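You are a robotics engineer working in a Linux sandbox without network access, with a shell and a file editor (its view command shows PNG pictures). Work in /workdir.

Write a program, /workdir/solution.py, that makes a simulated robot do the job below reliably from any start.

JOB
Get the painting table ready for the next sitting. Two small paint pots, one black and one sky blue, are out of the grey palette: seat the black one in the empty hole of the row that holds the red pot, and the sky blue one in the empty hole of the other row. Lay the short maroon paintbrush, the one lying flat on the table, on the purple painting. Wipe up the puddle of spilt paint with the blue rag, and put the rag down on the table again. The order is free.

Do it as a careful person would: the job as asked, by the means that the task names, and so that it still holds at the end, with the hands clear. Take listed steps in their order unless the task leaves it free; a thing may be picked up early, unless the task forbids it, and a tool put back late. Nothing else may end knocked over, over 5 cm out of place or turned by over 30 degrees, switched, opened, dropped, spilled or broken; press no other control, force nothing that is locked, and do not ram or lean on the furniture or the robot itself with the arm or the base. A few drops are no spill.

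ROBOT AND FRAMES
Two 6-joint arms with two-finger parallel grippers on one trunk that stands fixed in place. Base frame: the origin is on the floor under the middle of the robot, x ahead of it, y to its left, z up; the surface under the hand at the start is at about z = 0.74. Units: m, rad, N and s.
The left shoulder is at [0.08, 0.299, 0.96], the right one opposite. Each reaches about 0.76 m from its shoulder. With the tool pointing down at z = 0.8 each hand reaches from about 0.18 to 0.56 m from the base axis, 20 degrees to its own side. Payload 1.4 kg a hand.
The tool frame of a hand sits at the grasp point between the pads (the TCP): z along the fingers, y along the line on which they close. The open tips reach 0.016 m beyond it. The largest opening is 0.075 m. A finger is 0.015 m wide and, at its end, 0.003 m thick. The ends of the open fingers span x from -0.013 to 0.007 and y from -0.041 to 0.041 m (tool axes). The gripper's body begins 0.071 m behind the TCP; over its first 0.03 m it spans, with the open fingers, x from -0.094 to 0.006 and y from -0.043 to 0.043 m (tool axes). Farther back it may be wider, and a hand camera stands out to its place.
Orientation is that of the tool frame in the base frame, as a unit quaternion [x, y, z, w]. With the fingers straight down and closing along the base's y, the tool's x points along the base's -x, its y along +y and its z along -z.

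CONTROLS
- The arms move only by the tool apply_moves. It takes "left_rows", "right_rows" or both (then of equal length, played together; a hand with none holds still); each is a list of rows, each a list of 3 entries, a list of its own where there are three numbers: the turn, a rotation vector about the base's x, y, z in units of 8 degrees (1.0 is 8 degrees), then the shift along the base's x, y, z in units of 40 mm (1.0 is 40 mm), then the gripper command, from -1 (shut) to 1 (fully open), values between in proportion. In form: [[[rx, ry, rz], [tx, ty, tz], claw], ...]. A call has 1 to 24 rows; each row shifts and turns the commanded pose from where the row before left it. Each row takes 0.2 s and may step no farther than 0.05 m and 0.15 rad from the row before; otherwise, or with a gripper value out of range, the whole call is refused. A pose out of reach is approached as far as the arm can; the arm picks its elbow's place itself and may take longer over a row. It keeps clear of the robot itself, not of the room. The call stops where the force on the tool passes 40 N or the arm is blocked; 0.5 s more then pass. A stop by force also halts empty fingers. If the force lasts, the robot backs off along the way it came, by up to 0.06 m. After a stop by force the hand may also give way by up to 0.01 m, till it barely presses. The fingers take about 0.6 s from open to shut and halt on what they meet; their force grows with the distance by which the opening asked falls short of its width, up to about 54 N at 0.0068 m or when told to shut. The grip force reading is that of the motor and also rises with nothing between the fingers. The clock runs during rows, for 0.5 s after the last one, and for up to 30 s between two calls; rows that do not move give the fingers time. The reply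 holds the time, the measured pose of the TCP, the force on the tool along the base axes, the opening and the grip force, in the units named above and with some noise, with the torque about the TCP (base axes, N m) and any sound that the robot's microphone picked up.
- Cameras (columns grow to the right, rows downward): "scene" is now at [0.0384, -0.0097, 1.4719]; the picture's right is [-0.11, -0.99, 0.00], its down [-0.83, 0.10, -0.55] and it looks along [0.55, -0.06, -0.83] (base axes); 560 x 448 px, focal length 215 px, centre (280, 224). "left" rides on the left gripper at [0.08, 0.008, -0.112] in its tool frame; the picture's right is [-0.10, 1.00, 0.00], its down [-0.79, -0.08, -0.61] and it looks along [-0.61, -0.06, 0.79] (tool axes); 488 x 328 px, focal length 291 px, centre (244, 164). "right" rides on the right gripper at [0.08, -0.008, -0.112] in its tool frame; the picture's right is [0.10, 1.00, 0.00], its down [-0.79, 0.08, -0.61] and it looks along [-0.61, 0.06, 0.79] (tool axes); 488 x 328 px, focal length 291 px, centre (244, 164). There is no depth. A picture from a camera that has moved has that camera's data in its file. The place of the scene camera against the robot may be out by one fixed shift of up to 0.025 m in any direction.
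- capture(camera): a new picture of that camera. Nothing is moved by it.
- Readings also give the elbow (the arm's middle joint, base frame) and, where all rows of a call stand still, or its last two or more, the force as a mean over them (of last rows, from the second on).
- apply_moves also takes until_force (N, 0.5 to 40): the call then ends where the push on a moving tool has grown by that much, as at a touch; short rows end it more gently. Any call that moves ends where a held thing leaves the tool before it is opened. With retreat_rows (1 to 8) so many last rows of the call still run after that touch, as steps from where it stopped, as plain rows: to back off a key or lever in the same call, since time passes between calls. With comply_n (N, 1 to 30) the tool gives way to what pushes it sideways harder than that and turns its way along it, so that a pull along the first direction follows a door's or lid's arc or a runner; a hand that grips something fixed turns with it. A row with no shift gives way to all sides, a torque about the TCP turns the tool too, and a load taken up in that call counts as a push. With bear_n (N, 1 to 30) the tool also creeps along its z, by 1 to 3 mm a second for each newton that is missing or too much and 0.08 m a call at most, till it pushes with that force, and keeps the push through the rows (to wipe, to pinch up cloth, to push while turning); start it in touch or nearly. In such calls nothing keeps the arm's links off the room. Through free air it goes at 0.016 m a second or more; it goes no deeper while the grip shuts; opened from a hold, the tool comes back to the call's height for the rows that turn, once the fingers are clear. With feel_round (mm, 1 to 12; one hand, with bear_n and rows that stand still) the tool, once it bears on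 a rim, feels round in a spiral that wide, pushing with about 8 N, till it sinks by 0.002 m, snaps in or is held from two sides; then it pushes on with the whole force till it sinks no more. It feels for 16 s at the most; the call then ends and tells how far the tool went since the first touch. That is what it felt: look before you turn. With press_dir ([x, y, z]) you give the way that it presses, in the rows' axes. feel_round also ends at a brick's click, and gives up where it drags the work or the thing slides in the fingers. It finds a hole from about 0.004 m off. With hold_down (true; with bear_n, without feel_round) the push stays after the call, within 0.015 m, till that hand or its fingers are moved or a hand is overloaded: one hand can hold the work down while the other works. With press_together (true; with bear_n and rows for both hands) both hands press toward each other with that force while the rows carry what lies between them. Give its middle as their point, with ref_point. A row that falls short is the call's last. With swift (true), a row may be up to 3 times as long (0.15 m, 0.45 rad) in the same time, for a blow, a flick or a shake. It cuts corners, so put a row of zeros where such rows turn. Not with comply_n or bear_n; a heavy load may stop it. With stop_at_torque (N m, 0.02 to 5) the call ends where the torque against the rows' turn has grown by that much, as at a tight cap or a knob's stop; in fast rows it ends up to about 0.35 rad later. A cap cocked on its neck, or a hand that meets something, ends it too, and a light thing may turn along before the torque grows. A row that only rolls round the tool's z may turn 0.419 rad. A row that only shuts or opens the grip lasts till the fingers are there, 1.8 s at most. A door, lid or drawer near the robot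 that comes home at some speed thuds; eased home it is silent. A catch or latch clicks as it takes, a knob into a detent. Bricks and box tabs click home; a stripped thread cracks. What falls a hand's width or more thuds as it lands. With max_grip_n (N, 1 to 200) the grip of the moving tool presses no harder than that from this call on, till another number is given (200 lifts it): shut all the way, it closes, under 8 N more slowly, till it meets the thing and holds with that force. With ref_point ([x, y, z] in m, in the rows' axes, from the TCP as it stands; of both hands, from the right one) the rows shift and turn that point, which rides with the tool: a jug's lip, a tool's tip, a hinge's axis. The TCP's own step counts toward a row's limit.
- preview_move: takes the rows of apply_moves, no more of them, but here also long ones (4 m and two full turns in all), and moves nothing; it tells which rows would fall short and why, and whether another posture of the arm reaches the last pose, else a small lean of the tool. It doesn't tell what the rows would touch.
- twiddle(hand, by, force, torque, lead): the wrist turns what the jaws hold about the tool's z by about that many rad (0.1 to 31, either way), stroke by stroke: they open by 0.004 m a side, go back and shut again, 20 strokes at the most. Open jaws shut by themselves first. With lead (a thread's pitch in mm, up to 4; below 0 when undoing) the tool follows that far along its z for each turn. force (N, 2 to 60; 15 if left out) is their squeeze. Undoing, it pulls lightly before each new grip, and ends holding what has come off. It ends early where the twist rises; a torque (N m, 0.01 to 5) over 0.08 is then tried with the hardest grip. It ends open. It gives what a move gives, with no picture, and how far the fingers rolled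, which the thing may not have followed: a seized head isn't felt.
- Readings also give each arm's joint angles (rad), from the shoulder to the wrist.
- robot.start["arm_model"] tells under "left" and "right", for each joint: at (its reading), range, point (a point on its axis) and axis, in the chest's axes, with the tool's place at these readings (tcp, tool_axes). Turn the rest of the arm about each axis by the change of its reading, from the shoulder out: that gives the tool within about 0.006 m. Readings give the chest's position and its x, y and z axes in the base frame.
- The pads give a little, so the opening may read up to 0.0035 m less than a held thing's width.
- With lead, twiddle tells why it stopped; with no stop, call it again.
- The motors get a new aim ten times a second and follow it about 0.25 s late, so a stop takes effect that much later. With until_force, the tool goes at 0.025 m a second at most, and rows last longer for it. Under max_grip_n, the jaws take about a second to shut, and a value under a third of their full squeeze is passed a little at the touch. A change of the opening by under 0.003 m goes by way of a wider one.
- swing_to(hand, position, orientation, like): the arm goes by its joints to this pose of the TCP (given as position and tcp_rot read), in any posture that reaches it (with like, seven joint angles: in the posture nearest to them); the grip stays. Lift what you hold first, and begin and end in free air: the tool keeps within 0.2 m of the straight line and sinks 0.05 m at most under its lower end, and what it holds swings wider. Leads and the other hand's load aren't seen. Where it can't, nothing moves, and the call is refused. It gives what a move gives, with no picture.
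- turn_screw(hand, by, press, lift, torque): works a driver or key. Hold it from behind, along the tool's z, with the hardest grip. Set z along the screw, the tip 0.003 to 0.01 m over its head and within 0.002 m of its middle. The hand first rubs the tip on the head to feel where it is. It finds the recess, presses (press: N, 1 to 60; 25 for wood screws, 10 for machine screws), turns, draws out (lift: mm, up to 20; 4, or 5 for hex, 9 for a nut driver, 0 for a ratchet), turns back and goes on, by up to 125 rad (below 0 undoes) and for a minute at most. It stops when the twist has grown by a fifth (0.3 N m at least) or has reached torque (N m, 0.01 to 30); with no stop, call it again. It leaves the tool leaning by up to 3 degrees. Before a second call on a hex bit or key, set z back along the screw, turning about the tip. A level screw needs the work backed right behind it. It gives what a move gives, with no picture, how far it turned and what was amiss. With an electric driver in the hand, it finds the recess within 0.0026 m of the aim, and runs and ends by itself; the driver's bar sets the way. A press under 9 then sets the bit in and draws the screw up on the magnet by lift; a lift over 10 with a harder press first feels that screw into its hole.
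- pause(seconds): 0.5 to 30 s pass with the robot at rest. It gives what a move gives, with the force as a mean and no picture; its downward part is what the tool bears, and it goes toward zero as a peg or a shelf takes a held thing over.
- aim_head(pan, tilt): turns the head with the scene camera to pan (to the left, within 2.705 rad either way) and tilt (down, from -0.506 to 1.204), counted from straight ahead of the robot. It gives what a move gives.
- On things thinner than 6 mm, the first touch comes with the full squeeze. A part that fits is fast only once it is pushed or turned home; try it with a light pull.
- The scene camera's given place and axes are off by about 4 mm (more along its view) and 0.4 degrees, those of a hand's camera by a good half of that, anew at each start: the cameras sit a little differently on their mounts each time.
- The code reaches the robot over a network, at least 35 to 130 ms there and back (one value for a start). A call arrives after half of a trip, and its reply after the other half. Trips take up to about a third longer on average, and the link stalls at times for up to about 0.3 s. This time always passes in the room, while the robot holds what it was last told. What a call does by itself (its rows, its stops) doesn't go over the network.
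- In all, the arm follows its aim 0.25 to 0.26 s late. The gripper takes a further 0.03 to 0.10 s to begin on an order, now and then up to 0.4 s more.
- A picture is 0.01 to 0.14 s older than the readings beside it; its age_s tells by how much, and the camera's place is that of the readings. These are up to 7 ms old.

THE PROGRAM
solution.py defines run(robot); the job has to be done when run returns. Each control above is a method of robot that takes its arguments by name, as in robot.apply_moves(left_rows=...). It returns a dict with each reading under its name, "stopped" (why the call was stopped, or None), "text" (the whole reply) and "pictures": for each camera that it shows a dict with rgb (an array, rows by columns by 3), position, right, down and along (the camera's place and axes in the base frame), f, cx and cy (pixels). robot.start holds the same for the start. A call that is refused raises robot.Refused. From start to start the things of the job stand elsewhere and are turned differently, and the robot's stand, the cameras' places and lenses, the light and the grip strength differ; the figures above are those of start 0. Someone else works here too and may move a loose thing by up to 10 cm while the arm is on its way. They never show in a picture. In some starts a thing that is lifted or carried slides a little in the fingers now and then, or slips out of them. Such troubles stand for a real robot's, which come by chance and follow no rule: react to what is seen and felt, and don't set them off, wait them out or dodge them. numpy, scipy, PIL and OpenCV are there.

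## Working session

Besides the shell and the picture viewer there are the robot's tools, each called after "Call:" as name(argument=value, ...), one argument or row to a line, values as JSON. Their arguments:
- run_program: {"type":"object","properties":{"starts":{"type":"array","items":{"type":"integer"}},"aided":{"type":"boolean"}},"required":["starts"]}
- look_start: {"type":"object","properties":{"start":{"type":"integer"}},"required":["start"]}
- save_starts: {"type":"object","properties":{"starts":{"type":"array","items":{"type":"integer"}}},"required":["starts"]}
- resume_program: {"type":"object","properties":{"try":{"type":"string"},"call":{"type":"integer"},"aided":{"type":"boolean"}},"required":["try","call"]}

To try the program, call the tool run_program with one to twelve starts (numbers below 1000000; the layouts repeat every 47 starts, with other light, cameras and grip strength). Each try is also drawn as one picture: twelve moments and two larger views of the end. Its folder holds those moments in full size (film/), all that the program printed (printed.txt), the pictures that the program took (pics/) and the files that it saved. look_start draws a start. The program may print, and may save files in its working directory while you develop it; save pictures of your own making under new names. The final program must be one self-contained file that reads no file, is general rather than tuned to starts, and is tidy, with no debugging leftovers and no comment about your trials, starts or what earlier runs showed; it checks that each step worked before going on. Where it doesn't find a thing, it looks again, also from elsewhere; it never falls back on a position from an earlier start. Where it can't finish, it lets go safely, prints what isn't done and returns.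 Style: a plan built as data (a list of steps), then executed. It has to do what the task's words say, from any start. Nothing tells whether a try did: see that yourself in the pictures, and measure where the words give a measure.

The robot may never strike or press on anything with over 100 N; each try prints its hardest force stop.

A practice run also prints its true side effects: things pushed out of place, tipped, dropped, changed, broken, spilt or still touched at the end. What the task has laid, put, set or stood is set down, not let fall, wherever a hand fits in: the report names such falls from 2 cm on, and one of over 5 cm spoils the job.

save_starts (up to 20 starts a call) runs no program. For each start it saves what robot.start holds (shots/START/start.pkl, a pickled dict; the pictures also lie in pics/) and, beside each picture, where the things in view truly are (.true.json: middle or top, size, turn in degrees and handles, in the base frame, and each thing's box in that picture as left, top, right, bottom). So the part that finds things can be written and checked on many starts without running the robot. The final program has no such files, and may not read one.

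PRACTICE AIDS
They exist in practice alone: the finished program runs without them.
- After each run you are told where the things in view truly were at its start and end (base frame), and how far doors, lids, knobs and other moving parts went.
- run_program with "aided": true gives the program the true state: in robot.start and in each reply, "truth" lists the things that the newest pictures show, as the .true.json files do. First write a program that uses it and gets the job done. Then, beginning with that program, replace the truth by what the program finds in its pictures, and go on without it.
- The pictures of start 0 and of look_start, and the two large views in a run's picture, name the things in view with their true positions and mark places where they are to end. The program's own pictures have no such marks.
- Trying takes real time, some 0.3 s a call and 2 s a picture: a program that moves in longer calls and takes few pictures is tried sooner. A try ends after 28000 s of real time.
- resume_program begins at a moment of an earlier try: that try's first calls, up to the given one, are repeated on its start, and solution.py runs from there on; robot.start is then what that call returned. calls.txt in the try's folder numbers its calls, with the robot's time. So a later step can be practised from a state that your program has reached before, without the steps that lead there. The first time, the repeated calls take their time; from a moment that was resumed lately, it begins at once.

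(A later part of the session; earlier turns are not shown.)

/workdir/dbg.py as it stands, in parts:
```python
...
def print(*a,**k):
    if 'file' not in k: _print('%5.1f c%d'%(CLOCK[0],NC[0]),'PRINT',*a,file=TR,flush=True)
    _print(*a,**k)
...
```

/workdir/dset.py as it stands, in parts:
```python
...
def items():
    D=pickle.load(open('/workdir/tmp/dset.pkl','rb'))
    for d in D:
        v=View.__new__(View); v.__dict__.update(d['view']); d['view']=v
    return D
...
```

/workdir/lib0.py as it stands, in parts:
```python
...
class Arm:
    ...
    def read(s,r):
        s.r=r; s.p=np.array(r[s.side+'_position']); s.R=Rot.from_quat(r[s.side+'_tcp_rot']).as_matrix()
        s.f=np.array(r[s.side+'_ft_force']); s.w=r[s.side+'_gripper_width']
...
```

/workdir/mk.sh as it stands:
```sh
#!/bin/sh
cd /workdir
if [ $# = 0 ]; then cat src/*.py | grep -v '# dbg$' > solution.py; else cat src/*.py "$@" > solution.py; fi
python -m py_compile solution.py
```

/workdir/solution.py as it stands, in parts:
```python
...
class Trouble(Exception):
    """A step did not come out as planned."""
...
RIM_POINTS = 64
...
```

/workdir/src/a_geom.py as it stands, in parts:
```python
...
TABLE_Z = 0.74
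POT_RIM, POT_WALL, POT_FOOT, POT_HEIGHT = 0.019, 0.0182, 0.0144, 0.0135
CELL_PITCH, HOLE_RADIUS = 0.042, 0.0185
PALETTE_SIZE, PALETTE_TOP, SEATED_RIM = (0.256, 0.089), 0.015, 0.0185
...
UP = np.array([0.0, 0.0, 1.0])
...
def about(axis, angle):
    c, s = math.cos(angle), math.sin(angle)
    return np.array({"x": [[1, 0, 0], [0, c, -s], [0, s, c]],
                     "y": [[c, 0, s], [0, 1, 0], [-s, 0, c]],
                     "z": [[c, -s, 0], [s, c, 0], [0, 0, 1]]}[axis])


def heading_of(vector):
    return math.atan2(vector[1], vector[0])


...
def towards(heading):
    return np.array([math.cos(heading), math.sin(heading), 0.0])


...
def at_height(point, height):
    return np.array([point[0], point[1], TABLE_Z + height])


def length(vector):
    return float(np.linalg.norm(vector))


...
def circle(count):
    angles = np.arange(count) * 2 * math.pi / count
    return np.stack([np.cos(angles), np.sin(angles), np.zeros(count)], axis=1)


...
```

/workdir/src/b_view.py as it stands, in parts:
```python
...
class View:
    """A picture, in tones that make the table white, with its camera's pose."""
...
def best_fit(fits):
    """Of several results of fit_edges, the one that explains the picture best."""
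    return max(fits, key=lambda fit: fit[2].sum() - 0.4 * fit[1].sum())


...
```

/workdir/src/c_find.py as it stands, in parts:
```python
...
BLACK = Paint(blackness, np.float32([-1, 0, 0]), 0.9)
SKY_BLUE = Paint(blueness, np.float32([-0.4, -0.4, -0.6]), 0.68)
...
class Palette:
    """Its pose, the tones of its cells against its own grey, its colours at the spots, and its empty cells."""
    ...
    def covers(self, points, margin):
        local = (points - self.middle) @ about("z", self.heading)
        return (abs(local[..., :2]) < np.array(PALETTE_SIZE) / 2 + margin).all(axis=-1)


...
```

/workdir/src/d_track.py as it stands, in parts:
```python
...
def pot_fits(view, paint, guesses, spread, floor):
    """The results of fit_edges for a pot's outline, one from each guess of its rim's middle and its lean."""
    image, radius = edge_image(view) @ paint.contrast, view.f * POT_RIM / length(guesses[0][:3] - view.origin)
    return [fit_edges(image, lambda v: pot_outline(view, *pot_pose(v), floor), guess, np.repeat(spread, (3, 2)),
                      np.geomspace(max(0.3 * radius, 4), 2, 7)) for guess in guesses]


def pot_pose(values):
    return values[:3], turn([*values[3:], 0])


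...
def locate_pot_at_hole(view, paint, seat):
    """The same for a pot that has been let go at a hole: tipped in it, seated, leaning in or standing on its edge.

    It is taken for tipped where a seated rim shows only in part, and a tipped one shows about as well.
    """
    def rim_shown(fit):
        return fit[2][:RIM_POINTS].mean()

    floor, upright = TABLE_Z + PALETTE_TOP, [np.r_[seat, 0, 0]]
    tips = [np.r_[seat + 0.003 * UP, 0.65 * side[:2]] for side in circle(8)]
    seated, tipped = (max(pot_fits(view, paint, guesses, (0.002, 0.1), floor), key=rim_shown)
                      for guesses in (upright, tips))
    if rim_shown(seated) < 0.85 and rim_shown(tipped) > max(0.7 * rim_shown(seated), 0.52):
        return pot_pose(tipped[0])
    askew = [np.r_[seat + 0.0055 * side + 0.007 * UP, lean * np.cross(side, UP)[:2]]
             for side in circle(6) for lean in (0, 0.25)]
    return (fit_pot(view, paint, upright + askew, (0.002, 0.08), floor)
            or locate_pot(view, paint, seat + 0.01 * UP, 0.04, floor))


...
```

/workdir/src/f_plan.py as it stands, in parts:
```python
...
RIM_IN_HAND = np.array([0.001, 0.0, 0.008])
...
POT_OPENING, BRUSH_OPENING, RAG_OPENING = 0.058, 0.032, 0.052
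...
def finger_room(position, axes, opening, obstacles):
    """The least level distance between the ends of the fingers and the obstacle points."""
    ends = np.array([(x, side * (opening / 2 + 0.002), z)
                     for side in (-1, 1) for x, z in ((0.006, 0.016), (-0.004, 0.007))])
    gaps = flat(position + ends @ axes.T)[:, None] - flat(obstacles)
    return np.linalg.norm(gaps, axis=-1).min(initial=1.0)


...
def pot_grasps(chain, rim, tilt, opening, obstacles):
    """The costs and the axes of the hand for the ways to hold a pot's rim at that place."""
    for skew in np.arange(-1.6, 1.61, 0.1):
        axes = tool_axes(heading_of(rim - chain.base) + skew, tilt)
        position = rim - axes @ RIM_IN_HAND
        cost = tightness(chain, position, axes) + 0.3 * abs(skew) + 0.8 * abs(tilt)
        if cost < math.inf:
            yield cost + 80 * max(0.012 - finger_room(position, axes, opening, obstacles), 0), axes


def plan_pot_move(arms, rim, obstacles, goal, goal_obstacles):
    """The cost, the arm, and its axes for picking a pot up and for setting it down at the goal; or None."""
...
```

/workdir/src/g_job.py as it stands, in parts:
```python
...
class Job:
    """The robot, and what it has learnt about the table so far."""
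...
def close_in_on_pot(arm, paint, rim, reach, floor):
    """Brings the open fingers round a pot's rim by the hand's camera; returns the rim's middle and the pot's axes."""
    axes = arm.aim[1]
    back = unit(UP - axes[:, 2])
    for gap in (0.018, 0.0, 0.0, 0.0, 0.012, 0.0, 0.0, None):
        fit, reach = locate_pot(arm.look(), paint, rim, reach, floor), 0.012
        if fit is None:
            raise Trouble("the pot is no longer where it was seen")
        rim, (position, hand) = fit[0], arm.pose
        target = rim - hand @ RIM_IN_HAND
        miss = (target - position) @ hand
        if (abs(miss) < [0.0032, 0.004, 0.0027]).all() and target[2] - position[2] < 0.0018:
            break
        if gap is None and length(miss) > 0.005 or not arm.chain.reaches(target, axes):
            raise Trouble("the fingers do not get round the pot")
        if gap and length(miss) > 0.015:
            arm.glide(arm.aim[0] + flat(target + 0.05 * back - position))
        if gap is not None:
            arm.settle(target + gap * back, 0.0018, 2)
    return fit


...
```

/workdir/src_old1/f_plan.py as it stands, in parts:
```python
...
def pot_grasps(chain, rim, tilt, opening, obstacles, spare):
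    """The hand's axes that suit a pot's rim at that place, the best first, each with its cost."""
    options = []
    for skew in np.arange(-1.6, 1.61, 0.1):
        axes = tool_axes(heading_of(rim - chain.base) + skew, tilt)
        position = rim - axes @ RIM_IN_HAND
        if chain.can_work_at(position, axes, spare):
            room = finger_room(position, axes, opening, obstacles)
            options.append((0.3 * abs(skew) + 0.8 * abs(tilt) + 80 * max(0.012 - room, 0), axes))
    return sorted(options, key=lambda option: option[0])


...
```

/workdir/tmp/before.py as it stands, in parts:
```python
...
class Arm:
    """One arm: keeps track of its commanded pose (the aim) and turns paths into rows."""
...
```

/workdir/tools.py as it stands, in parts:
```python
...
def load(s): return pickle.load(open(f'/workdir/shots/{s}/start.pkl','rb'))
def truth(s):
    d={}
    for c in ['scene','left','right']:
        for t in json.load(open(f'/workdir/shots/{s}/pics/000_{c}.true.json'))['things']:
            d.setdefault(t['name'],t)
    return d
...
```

```bash
cd /workdir; cp final_v2.py solution.py; head -90 runs/031_start14106/trace.txt; ls runs/031_start14106 | tr '\n' ' '
```

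```text
 20.9 c10    camoff [0.9 -0.9 0.2]
 20.9 c10  p1 palette [-0.8 -0.7 -1.4][-18.8 5.9 1.2] 368 318
 20.9 c10 shift [15.6 -9.8 3.7]
 29.5 c44 PLAN pot [227.0 223.0 753.5] [492.8 306.9 765.5] 1.91 left h-1.13 t-0.21 l0.00 h-1.58 t-0.21 l0.00
 47.1 c48  p3 pot [225.1 230.4 757.6][0.0 -0.6] 64 64 guess [227.0 223.0 753.5]
 50.1 c51 settle [226.9 226.3 783.2] err [0.5 0.3 -0.4] lag [0.9 -2.5 0.9]
 50.1 c52  p4 pot [225.2 229.2 756.9][0.3 -1.6] 64 63 guess [225.1 230.4 757.6]
 51.5 c53 settle [226.3 226.8 764.6] err [0.1 -0.0 0.8] lag [1.0 -2.5 1.8]
 51.5 c54  p5 pot [224.9 228.5 756.6][0.4 -1.5] 64 62 guess [225.2 229.2 756.9]
 54.2 c55 grip left 0.000 -> 0.0348 18.5 [225.9 227.1 765.1]
 55.2 c57    held [-0.3 0.0 8.5] [9.6 -0.2 -56.5] 35 34 tcp [222.9 230.1 795.7]
 59.4 c59    held [-0.2 0.0 8.4] [9.1 -0.2 -56.6] 35 32 tcp [491.5 302.5 808.7]
 59.4 c59  p7 palette [-1.5 -0.9 -1.1][1.2 -4.7 -1.8] 185 169
 64.1 c61 settle [491.0 310.2 787.6] err [-0.2 0.7 -0.8] lag [1.4 -1.3 4.3]
 64.1 c62    held [-0.3 0.0 8.3] [9.2 -0.2 -56.6] 35 33 tcp [490.8 310.9 786.8]
 64.1 c62  p8 palette [-1.5 -0.6 -1.0][0.8 -4.4 -2.0] 149 138
 67.2 c64 settle [491.5 309.9 783.7] err [0.4 -0.2 -0.3] lag [1.9 -1.1 5.7]
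 67.2 c65    held [-0.2 0.0 8.2] [9.0 -0.2 -56.6] 35 31 tcp [491.9 309.7 783.4]
 67.2 c65  p9 palette [-1.4 -0.5 -1.0][1.0 -3.3 -1.6] 137 123
 70.6 c67 touch [491.3 308.8 778.5] err [0.8 0.3 -1.1] lag [2.9 -1.1 5.7] f 2.3
 70.6 c68    held [-0.3 0.0 8.2] [8.5 -0.2 -56.7] 35 34 tcp [492.1 309.1 777.4]
 70.6 c68  p10 palette [-1.3 -0.4 -0.9][1.5 -2.9 -1.2] 123 103
 73.3 c69 grip left 0.045 -> 0.0447 0.1 [491.6 309.1 777.1]
 76.4 c73  p11 palette [-1.3 -0.6 -1.2][1.3 -5.2 -1.6] 207 192
 76.4 c73  p11 pot [493.3 309.2 764.4][-2.1 -4.8] 104 85 guess [492.8 306.9 758.5]
 76.4 c73    at hole [0.5 2.3 5.9][-2.1 -4.8]
 76.4 c74  p12 pot [491.2 313.0 759.4][0.4 0.2] 64 64 guess [492.0 314.4 766.0]
 82.2 c77 settle [491.1 308.5 784.9] err [0.6 -0.1 0.4] lag [3.2 1.7 6.6]
 82.2 c78  p13 pot [491.1 310.3 759.5][0.6 0.2] 64 64 guess [491.2 313.0 759.4]
 84.2 c80 settle [491.0 307.7 767.1] err [0.6 0.9 7.5] lag [4.2 2.7 20.6]
 84.2 c81  p14 pot [491.3 310.2 758.4][0.7 0.4] 64 64 guess [491.1 310.3 759.5]
 86.1 c83 settle [491.2 307.5 766.0] err [0.4 0.4 8.5] lag [5.0 3.8 24.6]
 86.1 c84  p15 pot [491.3 309.7 758.5][0.6 0.3] 64 64 guess [491.3 310.2 758.4]
 87.9 c86 settle [491.1 306.9 766.1] err [0.2 0.1 8.1] lag [5.4 4.4 24.2]
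 87.9 c87  p16 pot [491.2 309.0 758.5][0.8 0.2] 64 64 guess [491.3 309.7 758.5]
 89.8 c89 settle [491.0 305.0 778.0] err [-0.5 0.9 -3.2] lag [4.7 6.2 10.3]
 89.8 c90  p17 pot [491.2 308.6 759.6][0.6 -0.3] 64 64 guess [491.2 309.0 758.5]
 91.5 c92 settle [491.0 305.7 767.2] err [-0.2 0.1 6.0] lag [4.2 6.3 21.6]
 91.5 c93  p18 pot [491.4 308.6 758.7][0.4 -0.4] 64 64 guess [491.2 308.6 759.6]
 93.4 c95 settle [491.2 305.7 766.2] err [1.9 -1.7 0.8] lag [5.9 4.7 16.9]
 93.4 c96  p19 pot [491.4 308.6 759.0][0.9 -0.1] 57 57 guess [491.4 308.6 758.7]
 95.2 c97 grip left 0.000 -> 0.0489 20.2 [492.9 304.1 766.8]
 95.2 c97 PRINT seat the black pot in the red pot's row: the fingers missed the pot
 97.0 c98 grip left 0.061 -> 0.0603 0.1 [493.6 305.8 767.8]
107.9 c106 PLAN pot [492.4 309.5 765.5] [492.4 309.5 765.5] 1.11 left h-0.08 t0.07 l0.00 h0.72 t0.07 l0.00
121.7 c111  p21 palette [-0.7 -0.4 -2.3][1.4 0.6 0.9] 164 151
121.7 c111  p21 pot [491.6 309.0 759.5][0.8 -0.1] 104 93 guess [492.4 309.5 758.5]
121.7 c111    at hole [-0.8 -0.4 1.0][0.8 -0.1]
131.7 c117 PLAN pot [393.0 225.0 753.5] [490.2 267.5 765.5] 0.72 left h-0.22 t0.07 l0.00 h-0.78 t0.07 l0.00
145.5 c121  p23 pot [392.1 230.2 753.6][-0.1 -0.1] 104 89 guess [393.0 225.0 753.5]
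148.8 c124 settle [391.8 230.3 779.7] err [0.8 0.2 -0.1] lag [3.3 -1.8 5.1]
148.8 c125  p24 pot [391.6 230.8 755.1][1.7 -0.1] 104 79 guess [392.1 230.2 753.6]
150.3 c126 settle [392.0 230.7 763.2] err [-0.3 -0.2 0.2] lag [3.0 -2.0 5.3]
150.3 c127  p25 pot [392.0 230.1 754.6][1.2 -0.6] 104 72 guess [391.6 230.8 755.1]
153.0 c128 grip left 0.000 -> 0.0348 19.5 [391.2 230.7 761.8]
154.0 c130    held [-0.5 0.0 7.0] [-5.4 -0.3 -57.0] 68 65 tcp [385.7 232.3 789.9]
156.2 c132    held [-0.4 0.0 6.9] [-5.5 -0.3 -57.0] 68 62 tcp [489.5 267.7 809.7]
156.2 c132  p27 palette [-0.9 -0.7 -2.4][1.0 -1.2 -0.2] 252 227
161.0 c134 settle [488.4 269.2 784.5] err [0.2 -0.5 -1.3] lag [1.9 -1.2 5.8]
161.0 c135    held [-0.3 0.0 6.5] [-6.1 -0.3 -57.0] 67 63 tcp [488.6 268.7 783.2]
161.0 c135  p28 palette [-0.8 -0.5 -2.5][0.7 -0.9 0.1] 186 162
163.6 c136 settle [488.9 268.8 779.9] err [0.5 -0.1 0.1] lag [2.4 -1.2 6.0]
163.6 c137    held [-0.2 0.0 6.2] [-6.8 -0.3 -56.9] 67 66 tcp [489.4 268.7 780.0]
163.6 c137  p29 palette [-0.8 -0.4 -2.5][0.9 -1.0 0.2] 182 164
166.8 c139 touch [488.9 268.6 774.7] err [0.3 0.2 -0.5] lag [2.8 -0.8 6.2] f 1.8
166.8 c140    held [0.1 0.0 6.2] [-5.6 -0.3 -57.0] 68 62 tcp [489.2 268.8 774.2]
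166.8 c140  p30 palette [-0.7 -0.4 -2.4][0.7 -0.7 0.2] 159 135
169.8 c141 grip left 0.045 -> 0.0449 0.1 [488.8 268.7 773.1]
172.4 c145  p31 palette [-1.3 -0.3 -2.3][0.7 -0.6 0.2] 132 116
172.4 c145  p31 pot [490.0 267.4 758.3][0.1 0.9] 104 84 guess [490.2 267.5 758.5]
172.4 c145    at hole [-0.2 -0.1 -0.2][0.1 0.9]
183.1 c150 laid? False [251.4 -9.0 744.5] h0.10 L200 0.45 [-212.3 -87.3]
183.1 c151 PLAN brush [251.4 -9.0 744.5] h0.10 L200 on [666.6 -10.2 744.0] h0.78 L349 ('left', np.float64(0.1), -0.25, 0.0, 0.0)
198.7 c155  p33 brush [250.9 -3.3 744.5] h0.10 L200 0.45 [272.0 -1.1 744.5] h0.10 L158
200.3 c157  p34 brush [250.9 -4.0 744.5] h0.10 L200 0.43 [257.9 -3.3 744.5] h0.10 L129
203.5 c161 touch [254.6 -3.6 754.9] err [-0.6 0.5 3.6] lag [-1.0 -1.2 9.4] f 4.0
206.6 c163 grip left 0.000 -> 0.0068 43.8 [254.1 -1.3 758.8]
220.8 c169 settle [612.8 39.4 766.4] err [1.7 -1.6 4.4] lag [2.0 -3.6 11.1]
223.8 c173 touch [612.8 39.4 758.4] err [4.1 -1.6 6.1] lag [5.8 -4.5 16.8] f 2.1
226.0 c175 grip left 0.022 -> 0.0217 0.1 [619.1 36.3 767.4]
238.0 c182 laid? True [629.0 34.4 744.5] h0.75 L200 0.45 [78.9 70.2]
238.0 c182 PLAN pinch left -0.40 [471.3 476.3 757.0] h0.40 t-0.00 l0.00
238.0 c182 PLAN wipe 0.16 h0.33 t-0.20 l-0.00 108 [299.1 382.3 757.0]
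249.4 c186 settle [471.3 476.3 777.0] err [2.0 0.2 -0.7] lag [3.9 3.5 7.8]
255.5 c194 touch [471.3 476.3 757.0] err [0.3 0.0 2.5] lag [4.6 2.1 15.0] f 4.7
261.4 c195 grip left 0.000 -> 0.0066 17.8 [471.1 476.6 759.3]
261.4 c195 PLAN wipe 0.16 h0.33 t-0.20 l-0.00 108 [299.1 382.3 757.0]
276.4 c205 touch [299.1 382.3 757.0] err [1.8 0.8 1.8] lag [6.0 2.9 10.8] f 8.4
308.7 c212 stroke 108 [277.6 330.6 755.5] err [-3.4 1.7 5.0] w 0.0065 f 2.6
308.7 c212 PLAN pinch left -0.40 [471.3 476.3 757.0] h0.40 t-0.00 l0.00
calls.txt film film.png left_037.png log.pkl ov_001.jpg ov_003.jpg ov_004.jpg ov_005.jpg ov_006.jpg ov_007.jpg ov_008.jpg ov_009.jpg ov_010.jpg ov_011.jpg ov_012.jpg ov_013.jpg ov_014.jpg ov_015.jpg ov_016.jpg ov_017.jpg ov_018.jpg ov_019.jpg ov_021.jpg ov_023.jpg ov_024.jpg ov_025.jpg ov_026.jpg ov_027.jpg ov_028.jpg ov_029.jpg ov_030.jpg ov_031.jpg ov_033.jpg ov_034.jpg pics printed.txt solution.py trace.txt 
```

```bash
cd /workdir; ls -d runs/*/log.pkl | cut -d/ -f2 | cut -d_ -f1 | uniq -c | tr '\n' ' '; echo; grep -h "at hole" runs/0{20,21,22,23,24,25,26,27,28,31}_*/trace.txt | wc -l; grep "at hole" runs/0{2,3}*/trace.txt | python3 -c "
import sys,re,numpy as np
for l in sys.stdin:
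    m=re.findall(r'\[([^\]]*)\]',l)
    if not m: print(l.strip()); continue
    a=np.array(m[0].split(),float); b=np.array(m[1].split(),float)
    if np.linalg.norm(a)>2.5 or np.linalg.norm(b)>5: print(l.strip())
"; python3 - <<'E'
import cv2
a=cv2.imread('/workdir/runs/031_start14106/ov_011.jpg'); b=cv2.imread('/workdir/runs/031_start14106/ov_012.jpg')
import numpy as np
cv2.imwrite('/workdir/a.png',cv2.resize(np.hstack([a[200:500,300:650],b[200:500,300:650]]),None,fx=2,fy=2,interpolation=cv2.INTER_CUBIC))
E
```

```text
      1 004       1 005       2 006      12 007       2 008       1 009       1 010       2 011       1 012       1 013       2 014       1 016       2 017       4 018      12 019      12 020      12 021       1 022       1 023       1 024       1 025      12 026      12 027      12 028       1 031 
80
runs/025_start210/trace.txt:192.9 c8    at hole [0.9 -0.4 4.1][-36.2 -1.2]
runs/027_start287/trace.txt:116.1 c78    at hole [-2.4 0.5 -0.9][-3.5 0.0]
runs/027_start303/trace.txt: 79.2 c46    at hole [-2.6 0.5 -0.9][-2.8 0.1]
runs/027_start321/trace.txt: 88.7 c52    at hole [-2.5 0.4 -0.8][-3.4 -0.2]
runs/027_start323/trace.txt: 82.6 c49    at hole [-2.6 0.2 -0.8][-3.5 0.2]
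runs/027_start324/trace.txt:192.1 c120    at hole [-1.2 -0.8 2.7][2.1 26.7]
runs/027_start324/trace.txt:215.4 c143    at hole [1.1 0.3 4.3][-31.5 -0.4]
runs/028_start556787/trace.txt: 72.4 c43    at hole [-5.3 -0.4 3.7][0.5 -2.6]
runs/031_start14106/trace.txt: 76.4 c73    at hole [0.5 2.3 5.9][-2.1 -4.8]
```

View /workdir/a.png

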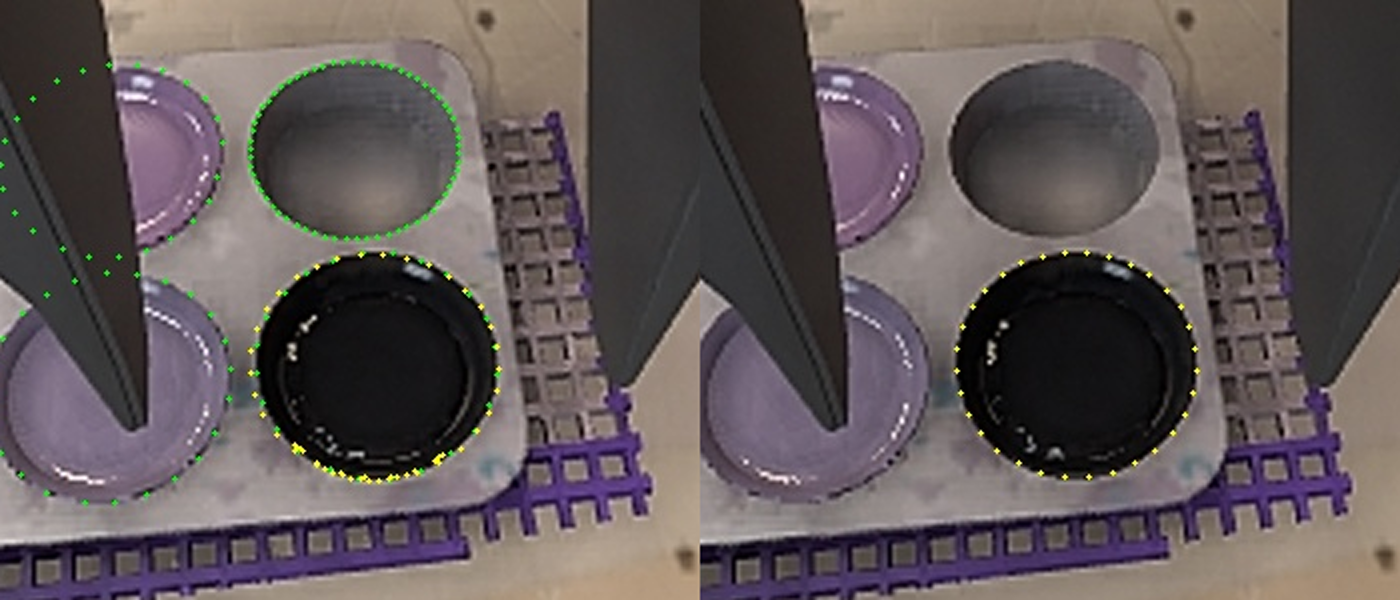

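```bash
cd /workdir; ls *.py; grep -h -A9 "at hole \[-5.3" runs/028_start556787/trace.txt; for r in 019 020 021 026 027 028 031; do grep -h "PLAN pot" runs/${r}_*/trace.txt; done | python3 -c "
import sys,re,numpy as np,solution as S
import collections
rows=[]
for l in sys.stdin:
    m=re.search(r'\[([^\]]*)\] \[([^\]]*)\] ([\d.]+) (\w+) h(\S+) t(\S+) l\S+ h(\S+) t(\S+)',l)
    if not m: continue
    goal=np.array(m[2].split(),float)/1e3
    if abs(goal[2]-0.7655)>0.001: continue
    ph=0.0 if goal[1]>0.15 else -0.785
    d=(float(m[7])-ph)
    rows.append((round(abs((d+np.pi/2)%np.pi-np.pi/2),1),float(m[3]),l.strip()))
print(sorted(collections.Counter(r[0] for r in rows).items()))
for r in rows:
    if r[0]>1.1: print(r)
"
```

```text
case.py
dbg.py
dset.py
e1.py
e2.py
e3.py
e4.py
e5.py
e6.py
endc.py
endv.py
final_v1.py
final_v2.py
gset.py
hs.py
hset.py
inject.py
kin.py
lib0.py
lib1.py
moved.py
only.py
ov.py
resid.py
resid2.py
resid3.py
resume.py
resume2.py
sheet029.py
sheet029b.py
sheet029c.py
solution.py
t.py
tcol.py
tcol2.py
tfing.py
th2.py
th3.py
th4.py
th5.py
theld.py
theld2.py
thole.py
tmount.py
tools.py
tpaint.py
tpal.py
tpal2.py
tpal3.py
tpal4.py
tplan.py
tplan2.py
tpot.py
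tpot2.py
tpot3.py
trag.py
trag2.py
tscene.py
tshape.py
tsmear.py
twice.py
 72.4 c43    at hole [-5.3 -0.4 3.7][0.5 -2.6]
 79.3 c44 grip right 0.000 -> 0.0 40.9 [553.0 -129.0 793.5]
 81.7 c47 settle [557.1 -109.1 784.2] err [-2.7 -1.2 -5.1] lag [1.0 -2.6 1.3]
 87.0 c54 touch [557.1 -109.1 776.2] err [1.3 1.5 -4.6] lag [4.1 2.5 14.8] f 5.6
 89.6 c58  p11 palette [0.6 -0.5 1.3][-1.5 -1.3 1.0] 222 199
 89.6 c58  p11 pot [568.7 -129.2 757.4][-2.7 -0.8] 104 93 guess [568.8 -129.0 758.5]
 89.6 c58    at hole [-0.1 -0.2 -1.1][-2.7 -0.8]
100.1 c64 PLAN pot [377.0 -17.0 753.5] [536.8 -158.5 765.5] 0.78 right h0.73 t0.21 l0.00 h-0.01 t0.21 l0.00
115.0 c68  p13 pot [376.5 -16.0 754.1][0.3 1.2] 104 77 guess [377.0 -17.0 753.5]
118.3 c71 settle [374.4 -17.8 780.0] err [-1.0 -1.4 -3.3] lag [1.6 0.3 1.8]
[(0.6, 18), (0.7, 96), (0.8, 59), (0.9, 8), (1.4, 1), (1.6, 4)]
(1.6, 2.05, '86.8 c51 PLAN pot [215.0 325.0 753.5] [488.8 316.5 765.5] 2.05 left h0.16 t-0.42 l0.00 h-1.56 t-0.42 l0.00')
(1.6, 1.8, '31.2 c41 PLAN pot [229.0 231.0 753.5] [491.3 311.7 765.5] 1.80 left h-1.19 t-0.14 l0.00 h-1.57 t-0.14 l0.00')
(1.4, 2.37, '29.6 c16 PLAN pot [205.0 375.0 753.5] [490.8 363.4 765.5] 2.37 left h0.28 t-0.49 l0.00 h1.75 t-0.49 l0.00')
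(1.6, 1.92, '30.4 c47 PLAN pot [227.0 225.0 753.5] [494.2 306.9 765.5] 1.92 left h-1.12 t-0.21 l0.00 h-1.58 t-0.21 l0.00')
(1.6, 1.91, '29.5 c44 PLAN pot [227.0 223.0 753.5] [492.8 306.9 765.5] 1.91 left h-1.13 t-0.21 l0.00 h-1.58 t-0.21 l0.00')
```

```bash
cd /workdir; cat hset.py; echo ------; cat th5.py; ls -la /tmp/*.pkl *.pkl 2>/dev/null
```

```text
# data set of the close looks at a pot let go in its hole
import sys; sys.path.insert(0,'/workdir')
for f in 'a_geom b_view c_find d_hide d_track e_move f_plan g_job'.split(): exec(open(f'src/{f}.py').read())
from tools import *
import types,sys,time
from multiprocessing import Pool
def one(run):
    txt=open(run+'/trace.txt').read(); st=int(run.split('start')[1].split('_')[0]); s=load(st%47); P=pics(run); out=[]
    want={int(m[1]):m for m in re.finditer(r'p(\d+) palette \[([-\d. ]+)\]\[([-\d. ]+)\][^\n]*\n[^\n]* p\1 pot [^\n]*guess \[([-\d. ]+)\]',txt)}
    cur=[None]; robot=types.SimpleNamespace(start=s,capture=lambda camera:{'pictures':{camera:cur[0]}}); job=Job(robot)
    for k,(t,c,p,r) in enumerate(P):
        if c=='scene' or k>max(want,default=0): continue
        job.readings.update(r); cur[0]=p; arm=job.arms[c=='right']; v=arm.look()
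        if k in want:
            m=want[k]; val=np.r_[np.radians(np.array(m[2].split(),float)),np.array(m[3].split(),float)/1e3]; seat=np.array(m[4].split(),float)/1e3
            T=truth(st%47); black=length(flat(seat-T['near right palette socket']['top']))<length(flat(seat-T['far right palette socket']['top']))
            out.append((run[5:]+' p%d'%k,v.corrected(val,arm.position).__dict__,seat,black))
    return out
if __name__=='__main__':
    R=Pool(8).map(one,[r for r in sorted(glob.glob('runs/01[789]_*')+glob.glob('runs/02?_*')) if 'from' not in r])
    R=[x for r in R for x in r]; pickle.dump(R,open('tmp/hset.pkl','wb')); print(len(R))
------
exec(open('hset.py').read().split('def one')[0])
R=pickle.load(open('tmp/hset.pkl','rb'))
def one(x):
    name,d,seat,black=x; v=View.__new__(View); v.__dict__.update(d); view=v; paint=BLACK if black else SKY_BLUE
    floor = TABLE_Z + PALETTE_TOP
    image, radius = edge_image(view) @ paint.contrast, view.f * POT_RIM / length(seat - view.origin)
    def fit(guesses,spread):
        r=[fit_edges(image, lambda v: pot_outline(view, v[:3], turn([*v[3:], 0]), floor), guess, np.repeat(spread, (3, 2)), np.geomspace(max(0.3 * radius, 4), 2, 7)) for guess in guesses]
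        r=max(r,key=lambda f:f[2][:64].sum()); return int(r[2][:64].sum()),int(r[1][:64].sum()),round(math.degrees(length(r[0][3:]))),round(1e3*length(r[0][:3]-seat))
    tipped = [np.r_[seat + 0.003 * UP, 0.65 * side[:2]] for side in circle(8)]
    t=fit(tipped,(0.002,0.1)); s=fit([np.r_[seat,0,0]],(0.002,0.1))
    return t[0]-s[0],name,'B' if black else 'S',t,s
if __name__=='__main__':
  for o in sorted(Pool(8).map(one,R))[-16:]: print(*o)
-rw-r--r-- 1 agent agent 295146921 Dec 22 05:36 /tmp/resid.pkl
```

```bash
cd /workdir; rm /tmp/resid.pkl; sed -i "s/glob.glob('runs\/02?_\*'))/glob.glob('runs\/02[0-8]_*')+glob.glob('runs\/031_*'))/" hset.py; time python3 hset.py; cat > th6.py <<'E'
exec(open('hset.py').read().split('def one')[0])
R=pickle.load(open('tmp/hset.pkl','rb'))
def one(x):
    name,d,seat,black=x; v=View.__new__(View); v.__dict__.update(d); view=v; paint=BLACK if black else SKY_BLUE
    floor, upright = TABLE_Z + PALETTE_TOP, [np.r_[seat, 0, 0]]
    askew = [np.r_[seat + 0.0055 * side + 0.007 * UP, lean * np.cross(side, UP)[:2]] for side in circle(6) for lean in (0, 0.25)]
    F=pot_fits(view,paint,upright+askew,(0.002,0.08),floor)
    def d(f): return '(%s z%.1f xy%.1f lean%d rim%d/%d all%d/%d)'%('S' if ok(f) else 'x',1e3*(f[0][2]-seat[2]),1e3*length(f[0][:2]-seat[:2]),math.degrees(length(f[0][3:])),f[2][:64].sum(),f[1][:64].sum(),f[2].sum(),f[1].sum())
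    def ok(f): return length(f[0][:3]-seat)<0.0035 and length(f[0][3:])<0.14
    old=best_fit(F); 
    bad=max((f for f in F if not ok(f)),key=lambda f:f[2][:64].sum(),default=F[0])
    r=locate_pot_at_hole(view,paint,seat); res=bool(r and length(r[0]-seat)<0.0035 and r[1][2,2]>math.cos(.14))
    return res,int(F[0][2][:64].sum())-int(bad[2][:64].sum()),name,'B' if black else 'S','up',d(F[0]),'old',d(old),'bad',d(bad)
if __name__=='__main__':
  O=sorted(Pool(8).map(one,R)); print(len(O))
  for o in O:
    if not o[0]: print(*o)
  print()
  for o in [o for o in O if o[0]][:25]: print(*o)
E
time python3 th6.py
```

```text
165
165
False -7 017_start142 p14 B up (S z0.8 xy1.6 lean1 rim40/64 all40/64) old (x z7.7 xy2.6 lean13 rim28/64 all68/104) bad (x z9.2 xy1.8 lean3 rim47/64 all47/64)
False 0 022_start212 p1 S up (x z-4.9 xy1.2 lean4 rim44/64 all81/104) old (x z-4.9 xy1.2 lean4 rim44/64 all81/104) bad (x z-4.9 xy1.2 lean4 rim44/64 all81/104)
False 0 023_start214 p1 S up (x z-4.7 xy1.6 lean4 rim44/64 all77/104) old (x z-4.7 xy1.6 lean4 rim44/64 all77/104) bad (x z-4.7 xy1.6 lean4 rim44/64 all77/104)
False 3 024_start210 p1 S up (S z-1.2 xy0.6 lean2 rim33/64 all71/104) old (S z-1.2 xy0.6 lean2 rim33/64 all71/104) bad (x z3.1 xy2.5 lean11 rim30/64 all60/104)
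False 6 021_start194 p11 B up (S z-0.6 xy0.1 lean0 rim64/64 all64/64) old (x z4.1 xy2.1 lean3 rim58/64 all95/104) bad (x z4.1 xy2.1 lean3 rim58/64 all95/104)
False 12 031_start14106 p11 B up (S z-0.3 xy0.1 lean1 rim64/64 all64/64) old (x z5.9 xy2.4 lean5 rim49/64 all86/104) bad (x z5.4 xy2.5 lean4 rim52/64 all84/104)
False 16 021_start214 p21 S up (S z-2.1 xy1.4 lean3 rim44/64 all79/104) old (S z-2.1 xy1.4 lean3 rim44/64 all79/104) bad (x z5.2 xy5.1 lean9 rim28/64 all45/104)
False 16 028_start834820 p11 B up (S z-1.8 xy0.4 lean0 rim64/64 all64/64) old (x z4.9 xy2.2 lean7 rim48/64 all83/104) bad (x z4.9 xy2.2 lean7 rim48/64 all83/104)
False 18 021_start212 p23 S up (S z-2.7 xy0.7 lean4 rim48/64 all77/104) old (S z-2.7 xy0.7 lean4 rim48/64 all77/104) bad (x z6.2 xy6.9 lean7 rim30/64 all44/104)

True -13 021_start201 p20 S up (S z-0.2 xy1.3 lean2 rim51/64 all78/104) old (S z-0.2 xy1.3 lean2 rim51/64 all78/104) bad (x z4.6 xy6.6 lean1 rim64/64 all78/104)
True -9 028_start556787 p21 S up (S z-0.4 xy1.2 lean2 rim54/64 all78/104) old (S z-0.4 xy1.2 lean2 rim54/64 all78/104) bad (x z3.9 xy4.8 lean1 rim63/64 all68/104)
True -7 028_start654159 p22 S up (S z-0.7 xy1.7 lean3 rim48/64 all79/104) old (S z-0.7 xy1.7 lean3 rim48/64 all79/104) bad (x z4.1 xy6.6 lean0 rim55/64 all63/104)
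True -2 018_start189 p26 S up (S z0.9 xy1.5 lean1 rim61/64 all86/104) old (S z0.9 xy1.5 lean1 rim61/64 all86/104) bad (x z2.7 xy2.4 lean2 rim63/64 all82/104)
True -2 026_start246 p21 S up (S z-0.3 xy1.0 lean2 rim61/64 all85/104) old (S z-0.3 xy1.0 lean2 rim61/64 all85/104) bad (x z3.6 xy4.4 lean1 rim63/64 all72/104)
True -2 027_start291 p24 S up (S z0.0 xy2.4 lean1 rim57/64 all84/104) old (S z0.0 xy2.4 lean1 rim57/64 all84/104) bad (x z3.1 xy6.9 lean1 rim59/64 all77/104)
True -1 020_start121 p21 S up (S z0.2 xy1.4 lean1 rim61/64 all85/104) old (S z0.2 xy1.4 lean1 rim61/64 all85/104) bad (x z3.2 xy3.8 lean0 rim62/64 all66/104)
True 0 021_start208 p28 S up (S z-0.8 xy0.8 lean1 rim62/64 all90/104) old (S z-0.8 xy0.8 lean1 rim62/64 all90/104) bad (x z1.7 xy3.1 lean0 rim62/64 all78/104)
True 1 019_start139 p24 S up (S z-0.5 xy1.8 lean3 rim59/64 all83/104) old (S z-0.5 xy1.8 lean3 rim59/64 all83/104) bad (x z4.3 xy6.7 lean1 rim58/64 all75/104)
True 1 020_start178 p20 S up (S z0.3 xy0.3 lean1 rim61/64 all80/104) old (S z1.4 xy0.7 lean0 rim56/64 all84/104) bad (x z3.1 xy2.0 lean2 rim60/64 all72/104)
True 1 028_start883388 p23 S up (S z0.1 xy1.5 lean1 rim60/64 all83/104) old (S z0.1 xy1.5 lean1 rim60/64 all83/104) bad (x z4.9 xy5.3 lean2 rim59/64 all75/104)
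True 2 019_start138 p24 S up (S z0.3 xy0.9 lean0 rim60/64 all88/104) old (S z1.2 xy1.4 lean0 rim60/64 all93/104) bad (x z3.8 xy3.3 lean3 rim58/64 all72/104)
True 3 028_start47001 p20 S up (S z0.2 xy1.0 lean1 rim63/64 all91/104) old (S z0.2 xy1.0 lean1 rim63/64 all91/104) bad (x z2.6 xy2.4 lean2 rim60/64 all82/104)
True 4 026_start238 p22 S up (S z-0.8 xy0.5 lean2 rim64/64 all86/104) old (S z-0.8 xy0.5 lean2 rim64/64 all86/104) bad (x z2.3 xy3.5 lean0 rim60/64 all69/104)
True 4 027_start292 p21 S up (S z-0.1 xy1.1 lean1 rim60/64 all82/104) old (S z-0.1 xy1.1 lean1 rim60/64 all82/104) bad (x z4.8 xy4.6 lean2 rim56/64 all72/104)
True 5 019_start108 p20 S up (S z-0.3 xy0.6 lean1 rim61/64 all90/104) old (S z-0.3 xy0.6 lean1 rim61/64 all90/104) bad (x z5.5 xy5.5 lean2 rim56/64 all70/104)
True 6 021_start211 p19 S up (S z-0.4 xy1.1 lean1 rim60/64 all90/104) old (S z-0.4 xy1.1 lean1 rim60/64 all90/104) bad (x z5.0 xy5.3 lean1 rim54/64 all71/104)
True 6 028_start724985 p21 S up (S z-0.3 xy0.7 lean1 rim62/64 all86/104) old (S z-0.3 xy0.7 lean1 rim62/64 all86/104) bad (x z5.4 xy4.9 lean2 rim56/64 all72/104)
True 7 017_start106 p11 B up (S z-0.8 xy1.8 lean3 rim49/64 all66/104) old (S z-0.8 xy1.8 lean3 rim49/64 all66/104) bad (x z2.8 xy5.3 lean6 rim42/64 all66/104)
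True 7 020_start125 p21 S up (S z-0.3 xy0.1 lean1 rim63/64 all88/104) old (S z0.7 xy0.8 lean1 rim64/64 all90/104) bad (x z5.4 xy4.5 lean3 rim56/64 all72/104)
True 7 021_start194 p22 S up (S z-0.3 xy0.2 lean0 rim61/64 all89/104) old (S z-0.3 xy0.2 lean0 rim61/64 all89/104) bad (x z5.1 xy3.9 lean2 rim54/64 all68/104)
True 7 025_start210 p2 S up (S z-0.1 xy2.0 lean2 rim63/64 all86/104) old (S z-0.1 xy2.0 lean2 rim63/64 all86/104) bad (x z2.8 xy5.8 lean0 rim56/64 all86/104)
True 7 028_start684704 p20 S up (S z-0.2 xy0.5 lean0 rim60/64 all92/104) old (S z-0.2 xy0.5 lean0 rim60/64 all92/104) bad (x z5.9 xy4.7 lean2 rim53/64 all69/104)
True 8 019_start131 p46 S up (S z-0.4 xy0.2 lean1 rim63/64 all92/104) old (S z-0.4 xy0.2 lean1 rim63/64 all92/104) bad (x z4.0 xy2.9 lean2 rim55/64 all69/104)
True 8 020_start121 p12 B up (S z0.1 xy0.8 lean0 rim61/64 all81/104) old (S z0.4 xy1.0 lean0 rim61/64 all83/104) bad (x z3.9 xy4.9 lean1 rim53/64 all80/104)
real	0m27.807s
user	0m43.184s
sys	0m6.331s

real	2m23.618s
user	4m35.950s
sys	0m3.069s
```

```bash
cd /workdir; python3 - <<'E'
import re
p='src/d_track.py'; s=open(p).read()
old=s[s.index('    It is taken for tipped where'):s.index('    if rim_shown(seated) < 0.85')]
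new='''    It is taken for upright where an upright rim shows nearly all round, and for tipped where that shows only in part
    and a tipped one shows about as well.
    """
    def rim_shown(fit):
        return fit[2][:RIM_POINTS].mean()

    def best_rim(guesses):
        return max(pot_fits(view, paint, guesses, (0.002, 0.1), floor), key=rim_shown)

    floor, upright = TABLE_Z + PALETTE_TOP, [np.r_[seat, 0, 0]]
    seated = best_rim(upright)
    if rim_shown(seated) > 0.92:
        return pot_pose(seated[0])
    tipped = best_rim([np.r_[seat + 0.003 * UP, 0.65 * side[:2]] for side in circle(8)])
'''
s=s.replace(old,new); open(p,'w').write(s)
p='src/g_job.py'; s=open(p).read()
s=s.replace('''        rim, (position, hand) = fit[0], arm.pose
        target = rim''','''        rim, (position, hand) = fit[0], arm.pose
        if rim[2] < floor + 0.006:
            raise Trouble("the pot sits too low to be gripped")
        target = rim''')
open(p,'w').write(s)
p='src/f_plan.py'; s=open(p).read()
s=s.replace('''            yield cost + 80 * max(0.012 - finger_room(position, axes, opening, obstacles), 0), axes
''','''            room = finger_room(position, axes, opening, obstacles)
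            yield cost + 80 * max(0.012 - room, 0) + 1.5 * (room < 0.005), axes
''')
open(p,'w').write(s)
E
./mk.sh; diff solution.py final_v2.py; cat tplan2.py | head -50; time python3 th6.py | awk '$1=="False" || NF==1'
```

```text
815,816c815
<     It is taken for upright where an upright rim shows nearly all round, and for tipped where that shows only in part
<     and a tipped one shows about as well.
---
>     It is taken for tipped where a seated rim shows only in part, and a tipped one shows about as well.
821,823d819
<     def best_rim(guesses):
<         return max(pot_fits(view, paint, guesses, (0.002, 0.1), floor), key=rim_shown)
< 
825,828c821,823
<     seated = best_rim(upright)
<     if rim_shown(seated) > 0.92:
<         return pot_pose(seated[0])
<     tipped = best_rim([np.r_[seat + 0.003 * UP, 0.65 * side[:2]] for side in circle(8)])
---
>     tips = [np.r_[seat + 0.003 * UP, 0.65 * side[:2]] for side in circle(8)]
>     seated, tipped = (max(pot_fits(view, paint, guesses, (0.002, 0.1), floor), key=rim_shown)
>                       for guesses in (upright, tips))
1088,1089c1083
<             room = finger_room(position, axes, opening, obstacles)
<             yield cost + 80 * max(0.012 - room, 0) + 1.5 * (room < 0.005), axes
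---
>             yield cost + 80 * max(0.012 - finger_room(position, axes, opening, obstacles), 0), axes
1428,1429d1421
<         if rim[2] < floor + 0.006:
<             raise Trouble("the pot sits too low to be gripped")
for f in 'a_geom b_view c_find d_hide d_track e_move f_plan g_job'.split(): exec(open(f'src/{f}.py').read())
from tools import *
import types,time,sys
def eul(R): h,l,t=Rotation.from_matrix(R@about('y',-math.pi)).as_euler('ZXY'); return 'h%.1f t%.2f l%.1f'%(h,-t,l)
Arm.gets_to=lambda *a:True
for l in range(47):
    s=load(l); T=truth(l); job=Job(types.SimpleNamespace(start=s)); b=T['short maroon paintbrush']; c=T['painted canvas panel']
    turnof=lambda t:math.radians(t.get('turn',t.get('turn_deg',t.get('yaw_deg',0))))
    if l==0: print(b,c)
    brush=Bar(np.array(b['centre']),turnof(b),(0.2,.009)); pa=Bar(at_height(c['centre'],.004),turnof(c)+math.pi/2,PAINTING_SIZE)
    t0=time.time(); g=plan_brush_move(job.arms,brush,np.zeros((0,3)),pa)
    if g is None: print(l,'NONE'); continue
    p,R=g.pose(brush.middle,g.heading,g.lean); lay=plan_laying(g,pa,(p+LIFT*UP,R)); ch=g.arm.chain
    lin=ch.level_path((p+LIFT*UP,R),(lay[1]+LIFT*UP,lay[2])); ok=all(ch.reaches(*lin(x),.03) for x in np.arange(1,14)/14)
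    if not ok or lay[0]>.6 or time.time()-t0>8: print(l,g.arm.side,g.tilt,g.lean,g.ahead,'%.2f'%lay[0],eul(lay[2]),'linear',ok,'%.1fs'%(time.time()-t0))
165
False -7 017_start142 p14 B up (S z0.8 xy1.6 lean1 rim40/64 all40/64) old (x z7.7 xy2.6 lean13 rim28/64 all68/104) bad (x z9.2 xy1.8 lean3 rim47/64 all47/64)
False 0 022_start212 p1 S up (x z-4.9 xy1.2 lean4 rim44/64 all81/104) old (x z-4.9 xy1.2 lean4 rim44/64 all81/104) bad (x z-4.9 xy1.2 lean4 rim44/64 all81/104)
False 0 023_start214 p1 S up (x z-4.7 xy1.6 lean4 rim44/64 all77/104) old (x z-4.7 xy1.6 lean4 rim44/64 all77/104) bad (x z-4.7 xy1.6 lean4 rim44/64 all77/104)
False 3 024_start210 p1 S up (S z-1.2 xy0.6 lean2 rim33/64 all71/104) old (S z-1.2 xy0.6 lean2 rim33/64 all71/104) bad (x z3.1 xy2.5 lean11 rim30/64 all60/104)
False 16 021_start214 p21 S up (S z-2.1 xy1.4 lean3 rim44/64 all79/104) old (S z-2.1 xy1.4 lean3 rim44/64 all79/104) bad (x z5.2 xy5.1 lean9 rim28/64 all45/104)
False 18 021_start212 p23 S up (S z-2.7 xy0.7 lean4 rim48/64 all77/104) old (S z-2.7 xy0.7 lean4 rim48/64 all77/104) bad (x z6.2 xy6.9 lean7 rim30/64 all44/104)
real	1m26.066s
user	2m42.282s
sys	0m3.538s
```

```bash
cd /workdir; python3 -c "
from tools import *
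T=truth(6)
for k in ('black paint pot','paint palette','near right palette socket','short maroon paintbrush'): print(T[k])"; cat > tplan3.py <<'E'
for f in 'a_geom b_view c_find d_hide d_track e_move f_plan g_job'.split(): exec(open(f'src/{f}.py').read())
from tools import *
import types,time,sys
from multiprocessing import Pool
def eul(R): h,l,t=Rotation.from_matrix(R@about('y',-math.pi)).as_euler('ZXY'); return 'h%.1f t%.2f'%(h,-t)
Arm.gets_to=lambda *a:True
def one(l):
    s=load(l); T=truth(l); job=Job(types.SimpleNamespace(start=s)); out=[]
    c=lambda t:np.array(t.get('centre') or t.get('top'))
    a,b=c(T['near right palette socket']),c(T['far right palette socket']); h=heading_of(a-b)-math.pi/2
    pal=Palette(at_height((a+b)/2+2.5*CELL_PITCH*towards(h),0),h)
    g=np.stack(np.meshgrid(np.arange(.2,.9,.004),np.arange(-.5,.6,.004),[.745]),-1).reshape(-1,3)
    br=T['short maroon paintbrush']; bh=math.radians([v for k,v in br.items() if 'turn' in k or 'yaw' in k][0])
    base=[g[pal.covers(g,0.003)],np.linspace(c(br)-.1*towards(bh),c(br)+.1*towards(bh),40)]
    for name,cell in (('black paint pot',1),('sky blue paint pot',0)):
        rim=at_height(c(T[name]),POT_HEIGHT); obs=np.concatenate(base+([c(T['sky blue paint pot'])+POT_RIM*circle(24)] if cell else []))
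        goal=pal.cell(cell,SEATED_RIM+.007); nb=np.concatenate([pal.cell(i)+POT_RIM*circle(24) for i in range(12) if i!=cell])
        p=plan_pot_move(job.arms,rim,obs,goal,nb)
        if p is None: out.append((9,l,name,'NONE',rim.round(3))); continue
        r1=finger_room(rim-p[2]@RIM_IN_HAND,p[2],POT_OPENING,obs); r2=finger_room(goal-p[3]@RIM_IN_HAND,p[3],2*POT_RIM,nb)
        out.append((round(p[0],2),l,name,p[1].side,eul(p[2]),eul(p[3]),'room %.1f %.1f'%(r1*1e3,r2*1e3),rim.round(3)))
    return out
if __name__=='__main__':
    O=sorted((o for r in Pool(4).map(one,range(47)) for o in r),key=lambda o:-o[0])
    for o in O[:22]: print(*o)
E
time python3 tplan3.py
```

```text
{'name': 'black paint pot', 'centre': [0.225, 0.228, 0.748], 'size': [0.038, 0.038, 0.015], 'yaw': -41.0, 'tilt': 0, 'foot_top_z': [0.74, 0.755], 'box': [187, 301, 201, 315]}
{'name': 'paint palette', 'centre': [0.596, 0.288, 0.748], 'size': [0.256, 0.089, 0.014], 'yaw': 179.0, 'tilt': 0, 'foot_top_z': [0.742, 0.755], 'box': [162, 177, 192, 238]}
{'name': 'near right palette socket', 'top': [0.491, 0.311, 0.743], 'size': [0.037, 0.037], 'yaw': 180.0}
{'name': 'short maroon paintbrush', 'centre': [0.251, -0.003, 0.744], 'size': [0.2, 0.009, 0.009], 'yaw': -174.0, 'tilt': 1, 'foot_top_z': [0.738, 0.751], 'box': [265, 257, 280, 309]}
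3.97 1 black paint pot left h0.5 t-0.56 h-1.5 t-0.56 room 147.5 2.1 [0.203 0.373 0.754]
1.74 29 sky blue paint pot left h1.3 t-0.00 h0.7 t-0.00 room 216.0 7.0 [0.217 0.329 0.754]
1.6 6 black paint pot left h-1.2 t0.07 h0.7 t0.07 room 117.3 7.2 [0.225 0.228 0.754]
1.47 4 black paint pot right h0.7 t0.77 h-0.1 t0.77 room 83.2 10.9 [0.477 0.032 0.754]
1.47 5 black paint pot right h0.5 t0.77 h-0.1 t0.77 room 20.7 10.9 [ 0.535 -0.053  0.754]
1.47 9 black paint pot right h0.9 t0.77 h-0.1 t0.77 room 160.0 10.9 [0.39  0.098 0.754]
1.47 12 black paint pot right h0.6 t0.77 h-0.1 t0.77 room 46.0 10.9 [0.503 0.009 0.754]
1.47 21 black paint pot right h0.8 t0.77 h-0.1 t0.77 room 164.8 10.9 [0.435 0.056 0.754]
1.47 28 black paint pot right h0.8 t0.77 h-0.1 t0.77 room 162.0 10.9 [0.433 0.059 0.754]
1.47 36 black paint pot right h0.8 t0.77 h-0.1 t0.77 room 167.3 10.9 [0.435 0.1   0.754]
1.47 38 black paint pot right h0.5 t0.77 h-0.1 t0.77 room 30.9 10.9 [ 0.54  -0.029  0.754]
1.47 39 black paint pot right h0.7 t0.77 h-0.1 t0.77 room 118.6 10.9 [0.489 0.066 0.754]
1.47 41 black paint pot right h0.7 t0.77 h-0.1 t0.77 room 127.6 10.9 [0.498 0.068 0.754]
1.47 42 black paint pot right h0.5 t0.77 h-0.1 t0.77 room 68.0 10.9 [ 0.492 -0.082  0.754]
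1.31 4 sky blue paint pot right h0.9 t0.56 h-0.0 t0.56 room 212.5 8.3 [0.357 0.057 0.754]
1.31 5 sky blue paint pot right h0.4 t0.56 h-0.0 t0.56 room 127.4 8.3 [ 0.448 -0.125  0.754]
1.31 9 sky blue paint pot right h0.5 t0.56 h-0.0 t0.56 room 27.8 8.3 [ 0.574 -0.003  0.754]
1.31 12 sky blue paint pot right h0.6 t0.56 h-0.0 t0.56 room 46.6 8.3 [ 0.406 -0.071  0.754]
1.31 21 sky blue paint pot right h0.4 t0.56 h-0.0 t0.56 room 146.4 8.3 [ 0.438 -0.15   0.754]
1.31 28 sky blue paint pot right h0.4 t0.56 h-0.0 t0.56 room 89.9 8.3 [ 0.458 -0.143  0.754]
1.31 36 sky blue paint pot right h0.4 t0.56 h-0.0 t0.56 room 103.3 8.3 [ 0.464 -0.106  0.754]
1.31 38 sky blue paint pot right h0.4 t0.56 h-0.0 t0.56 room 90.6 8.3 [ 0.477 -0.103  0.754]
real	1m10.727s
user	2m13.723s
sys	0m0.356s
```

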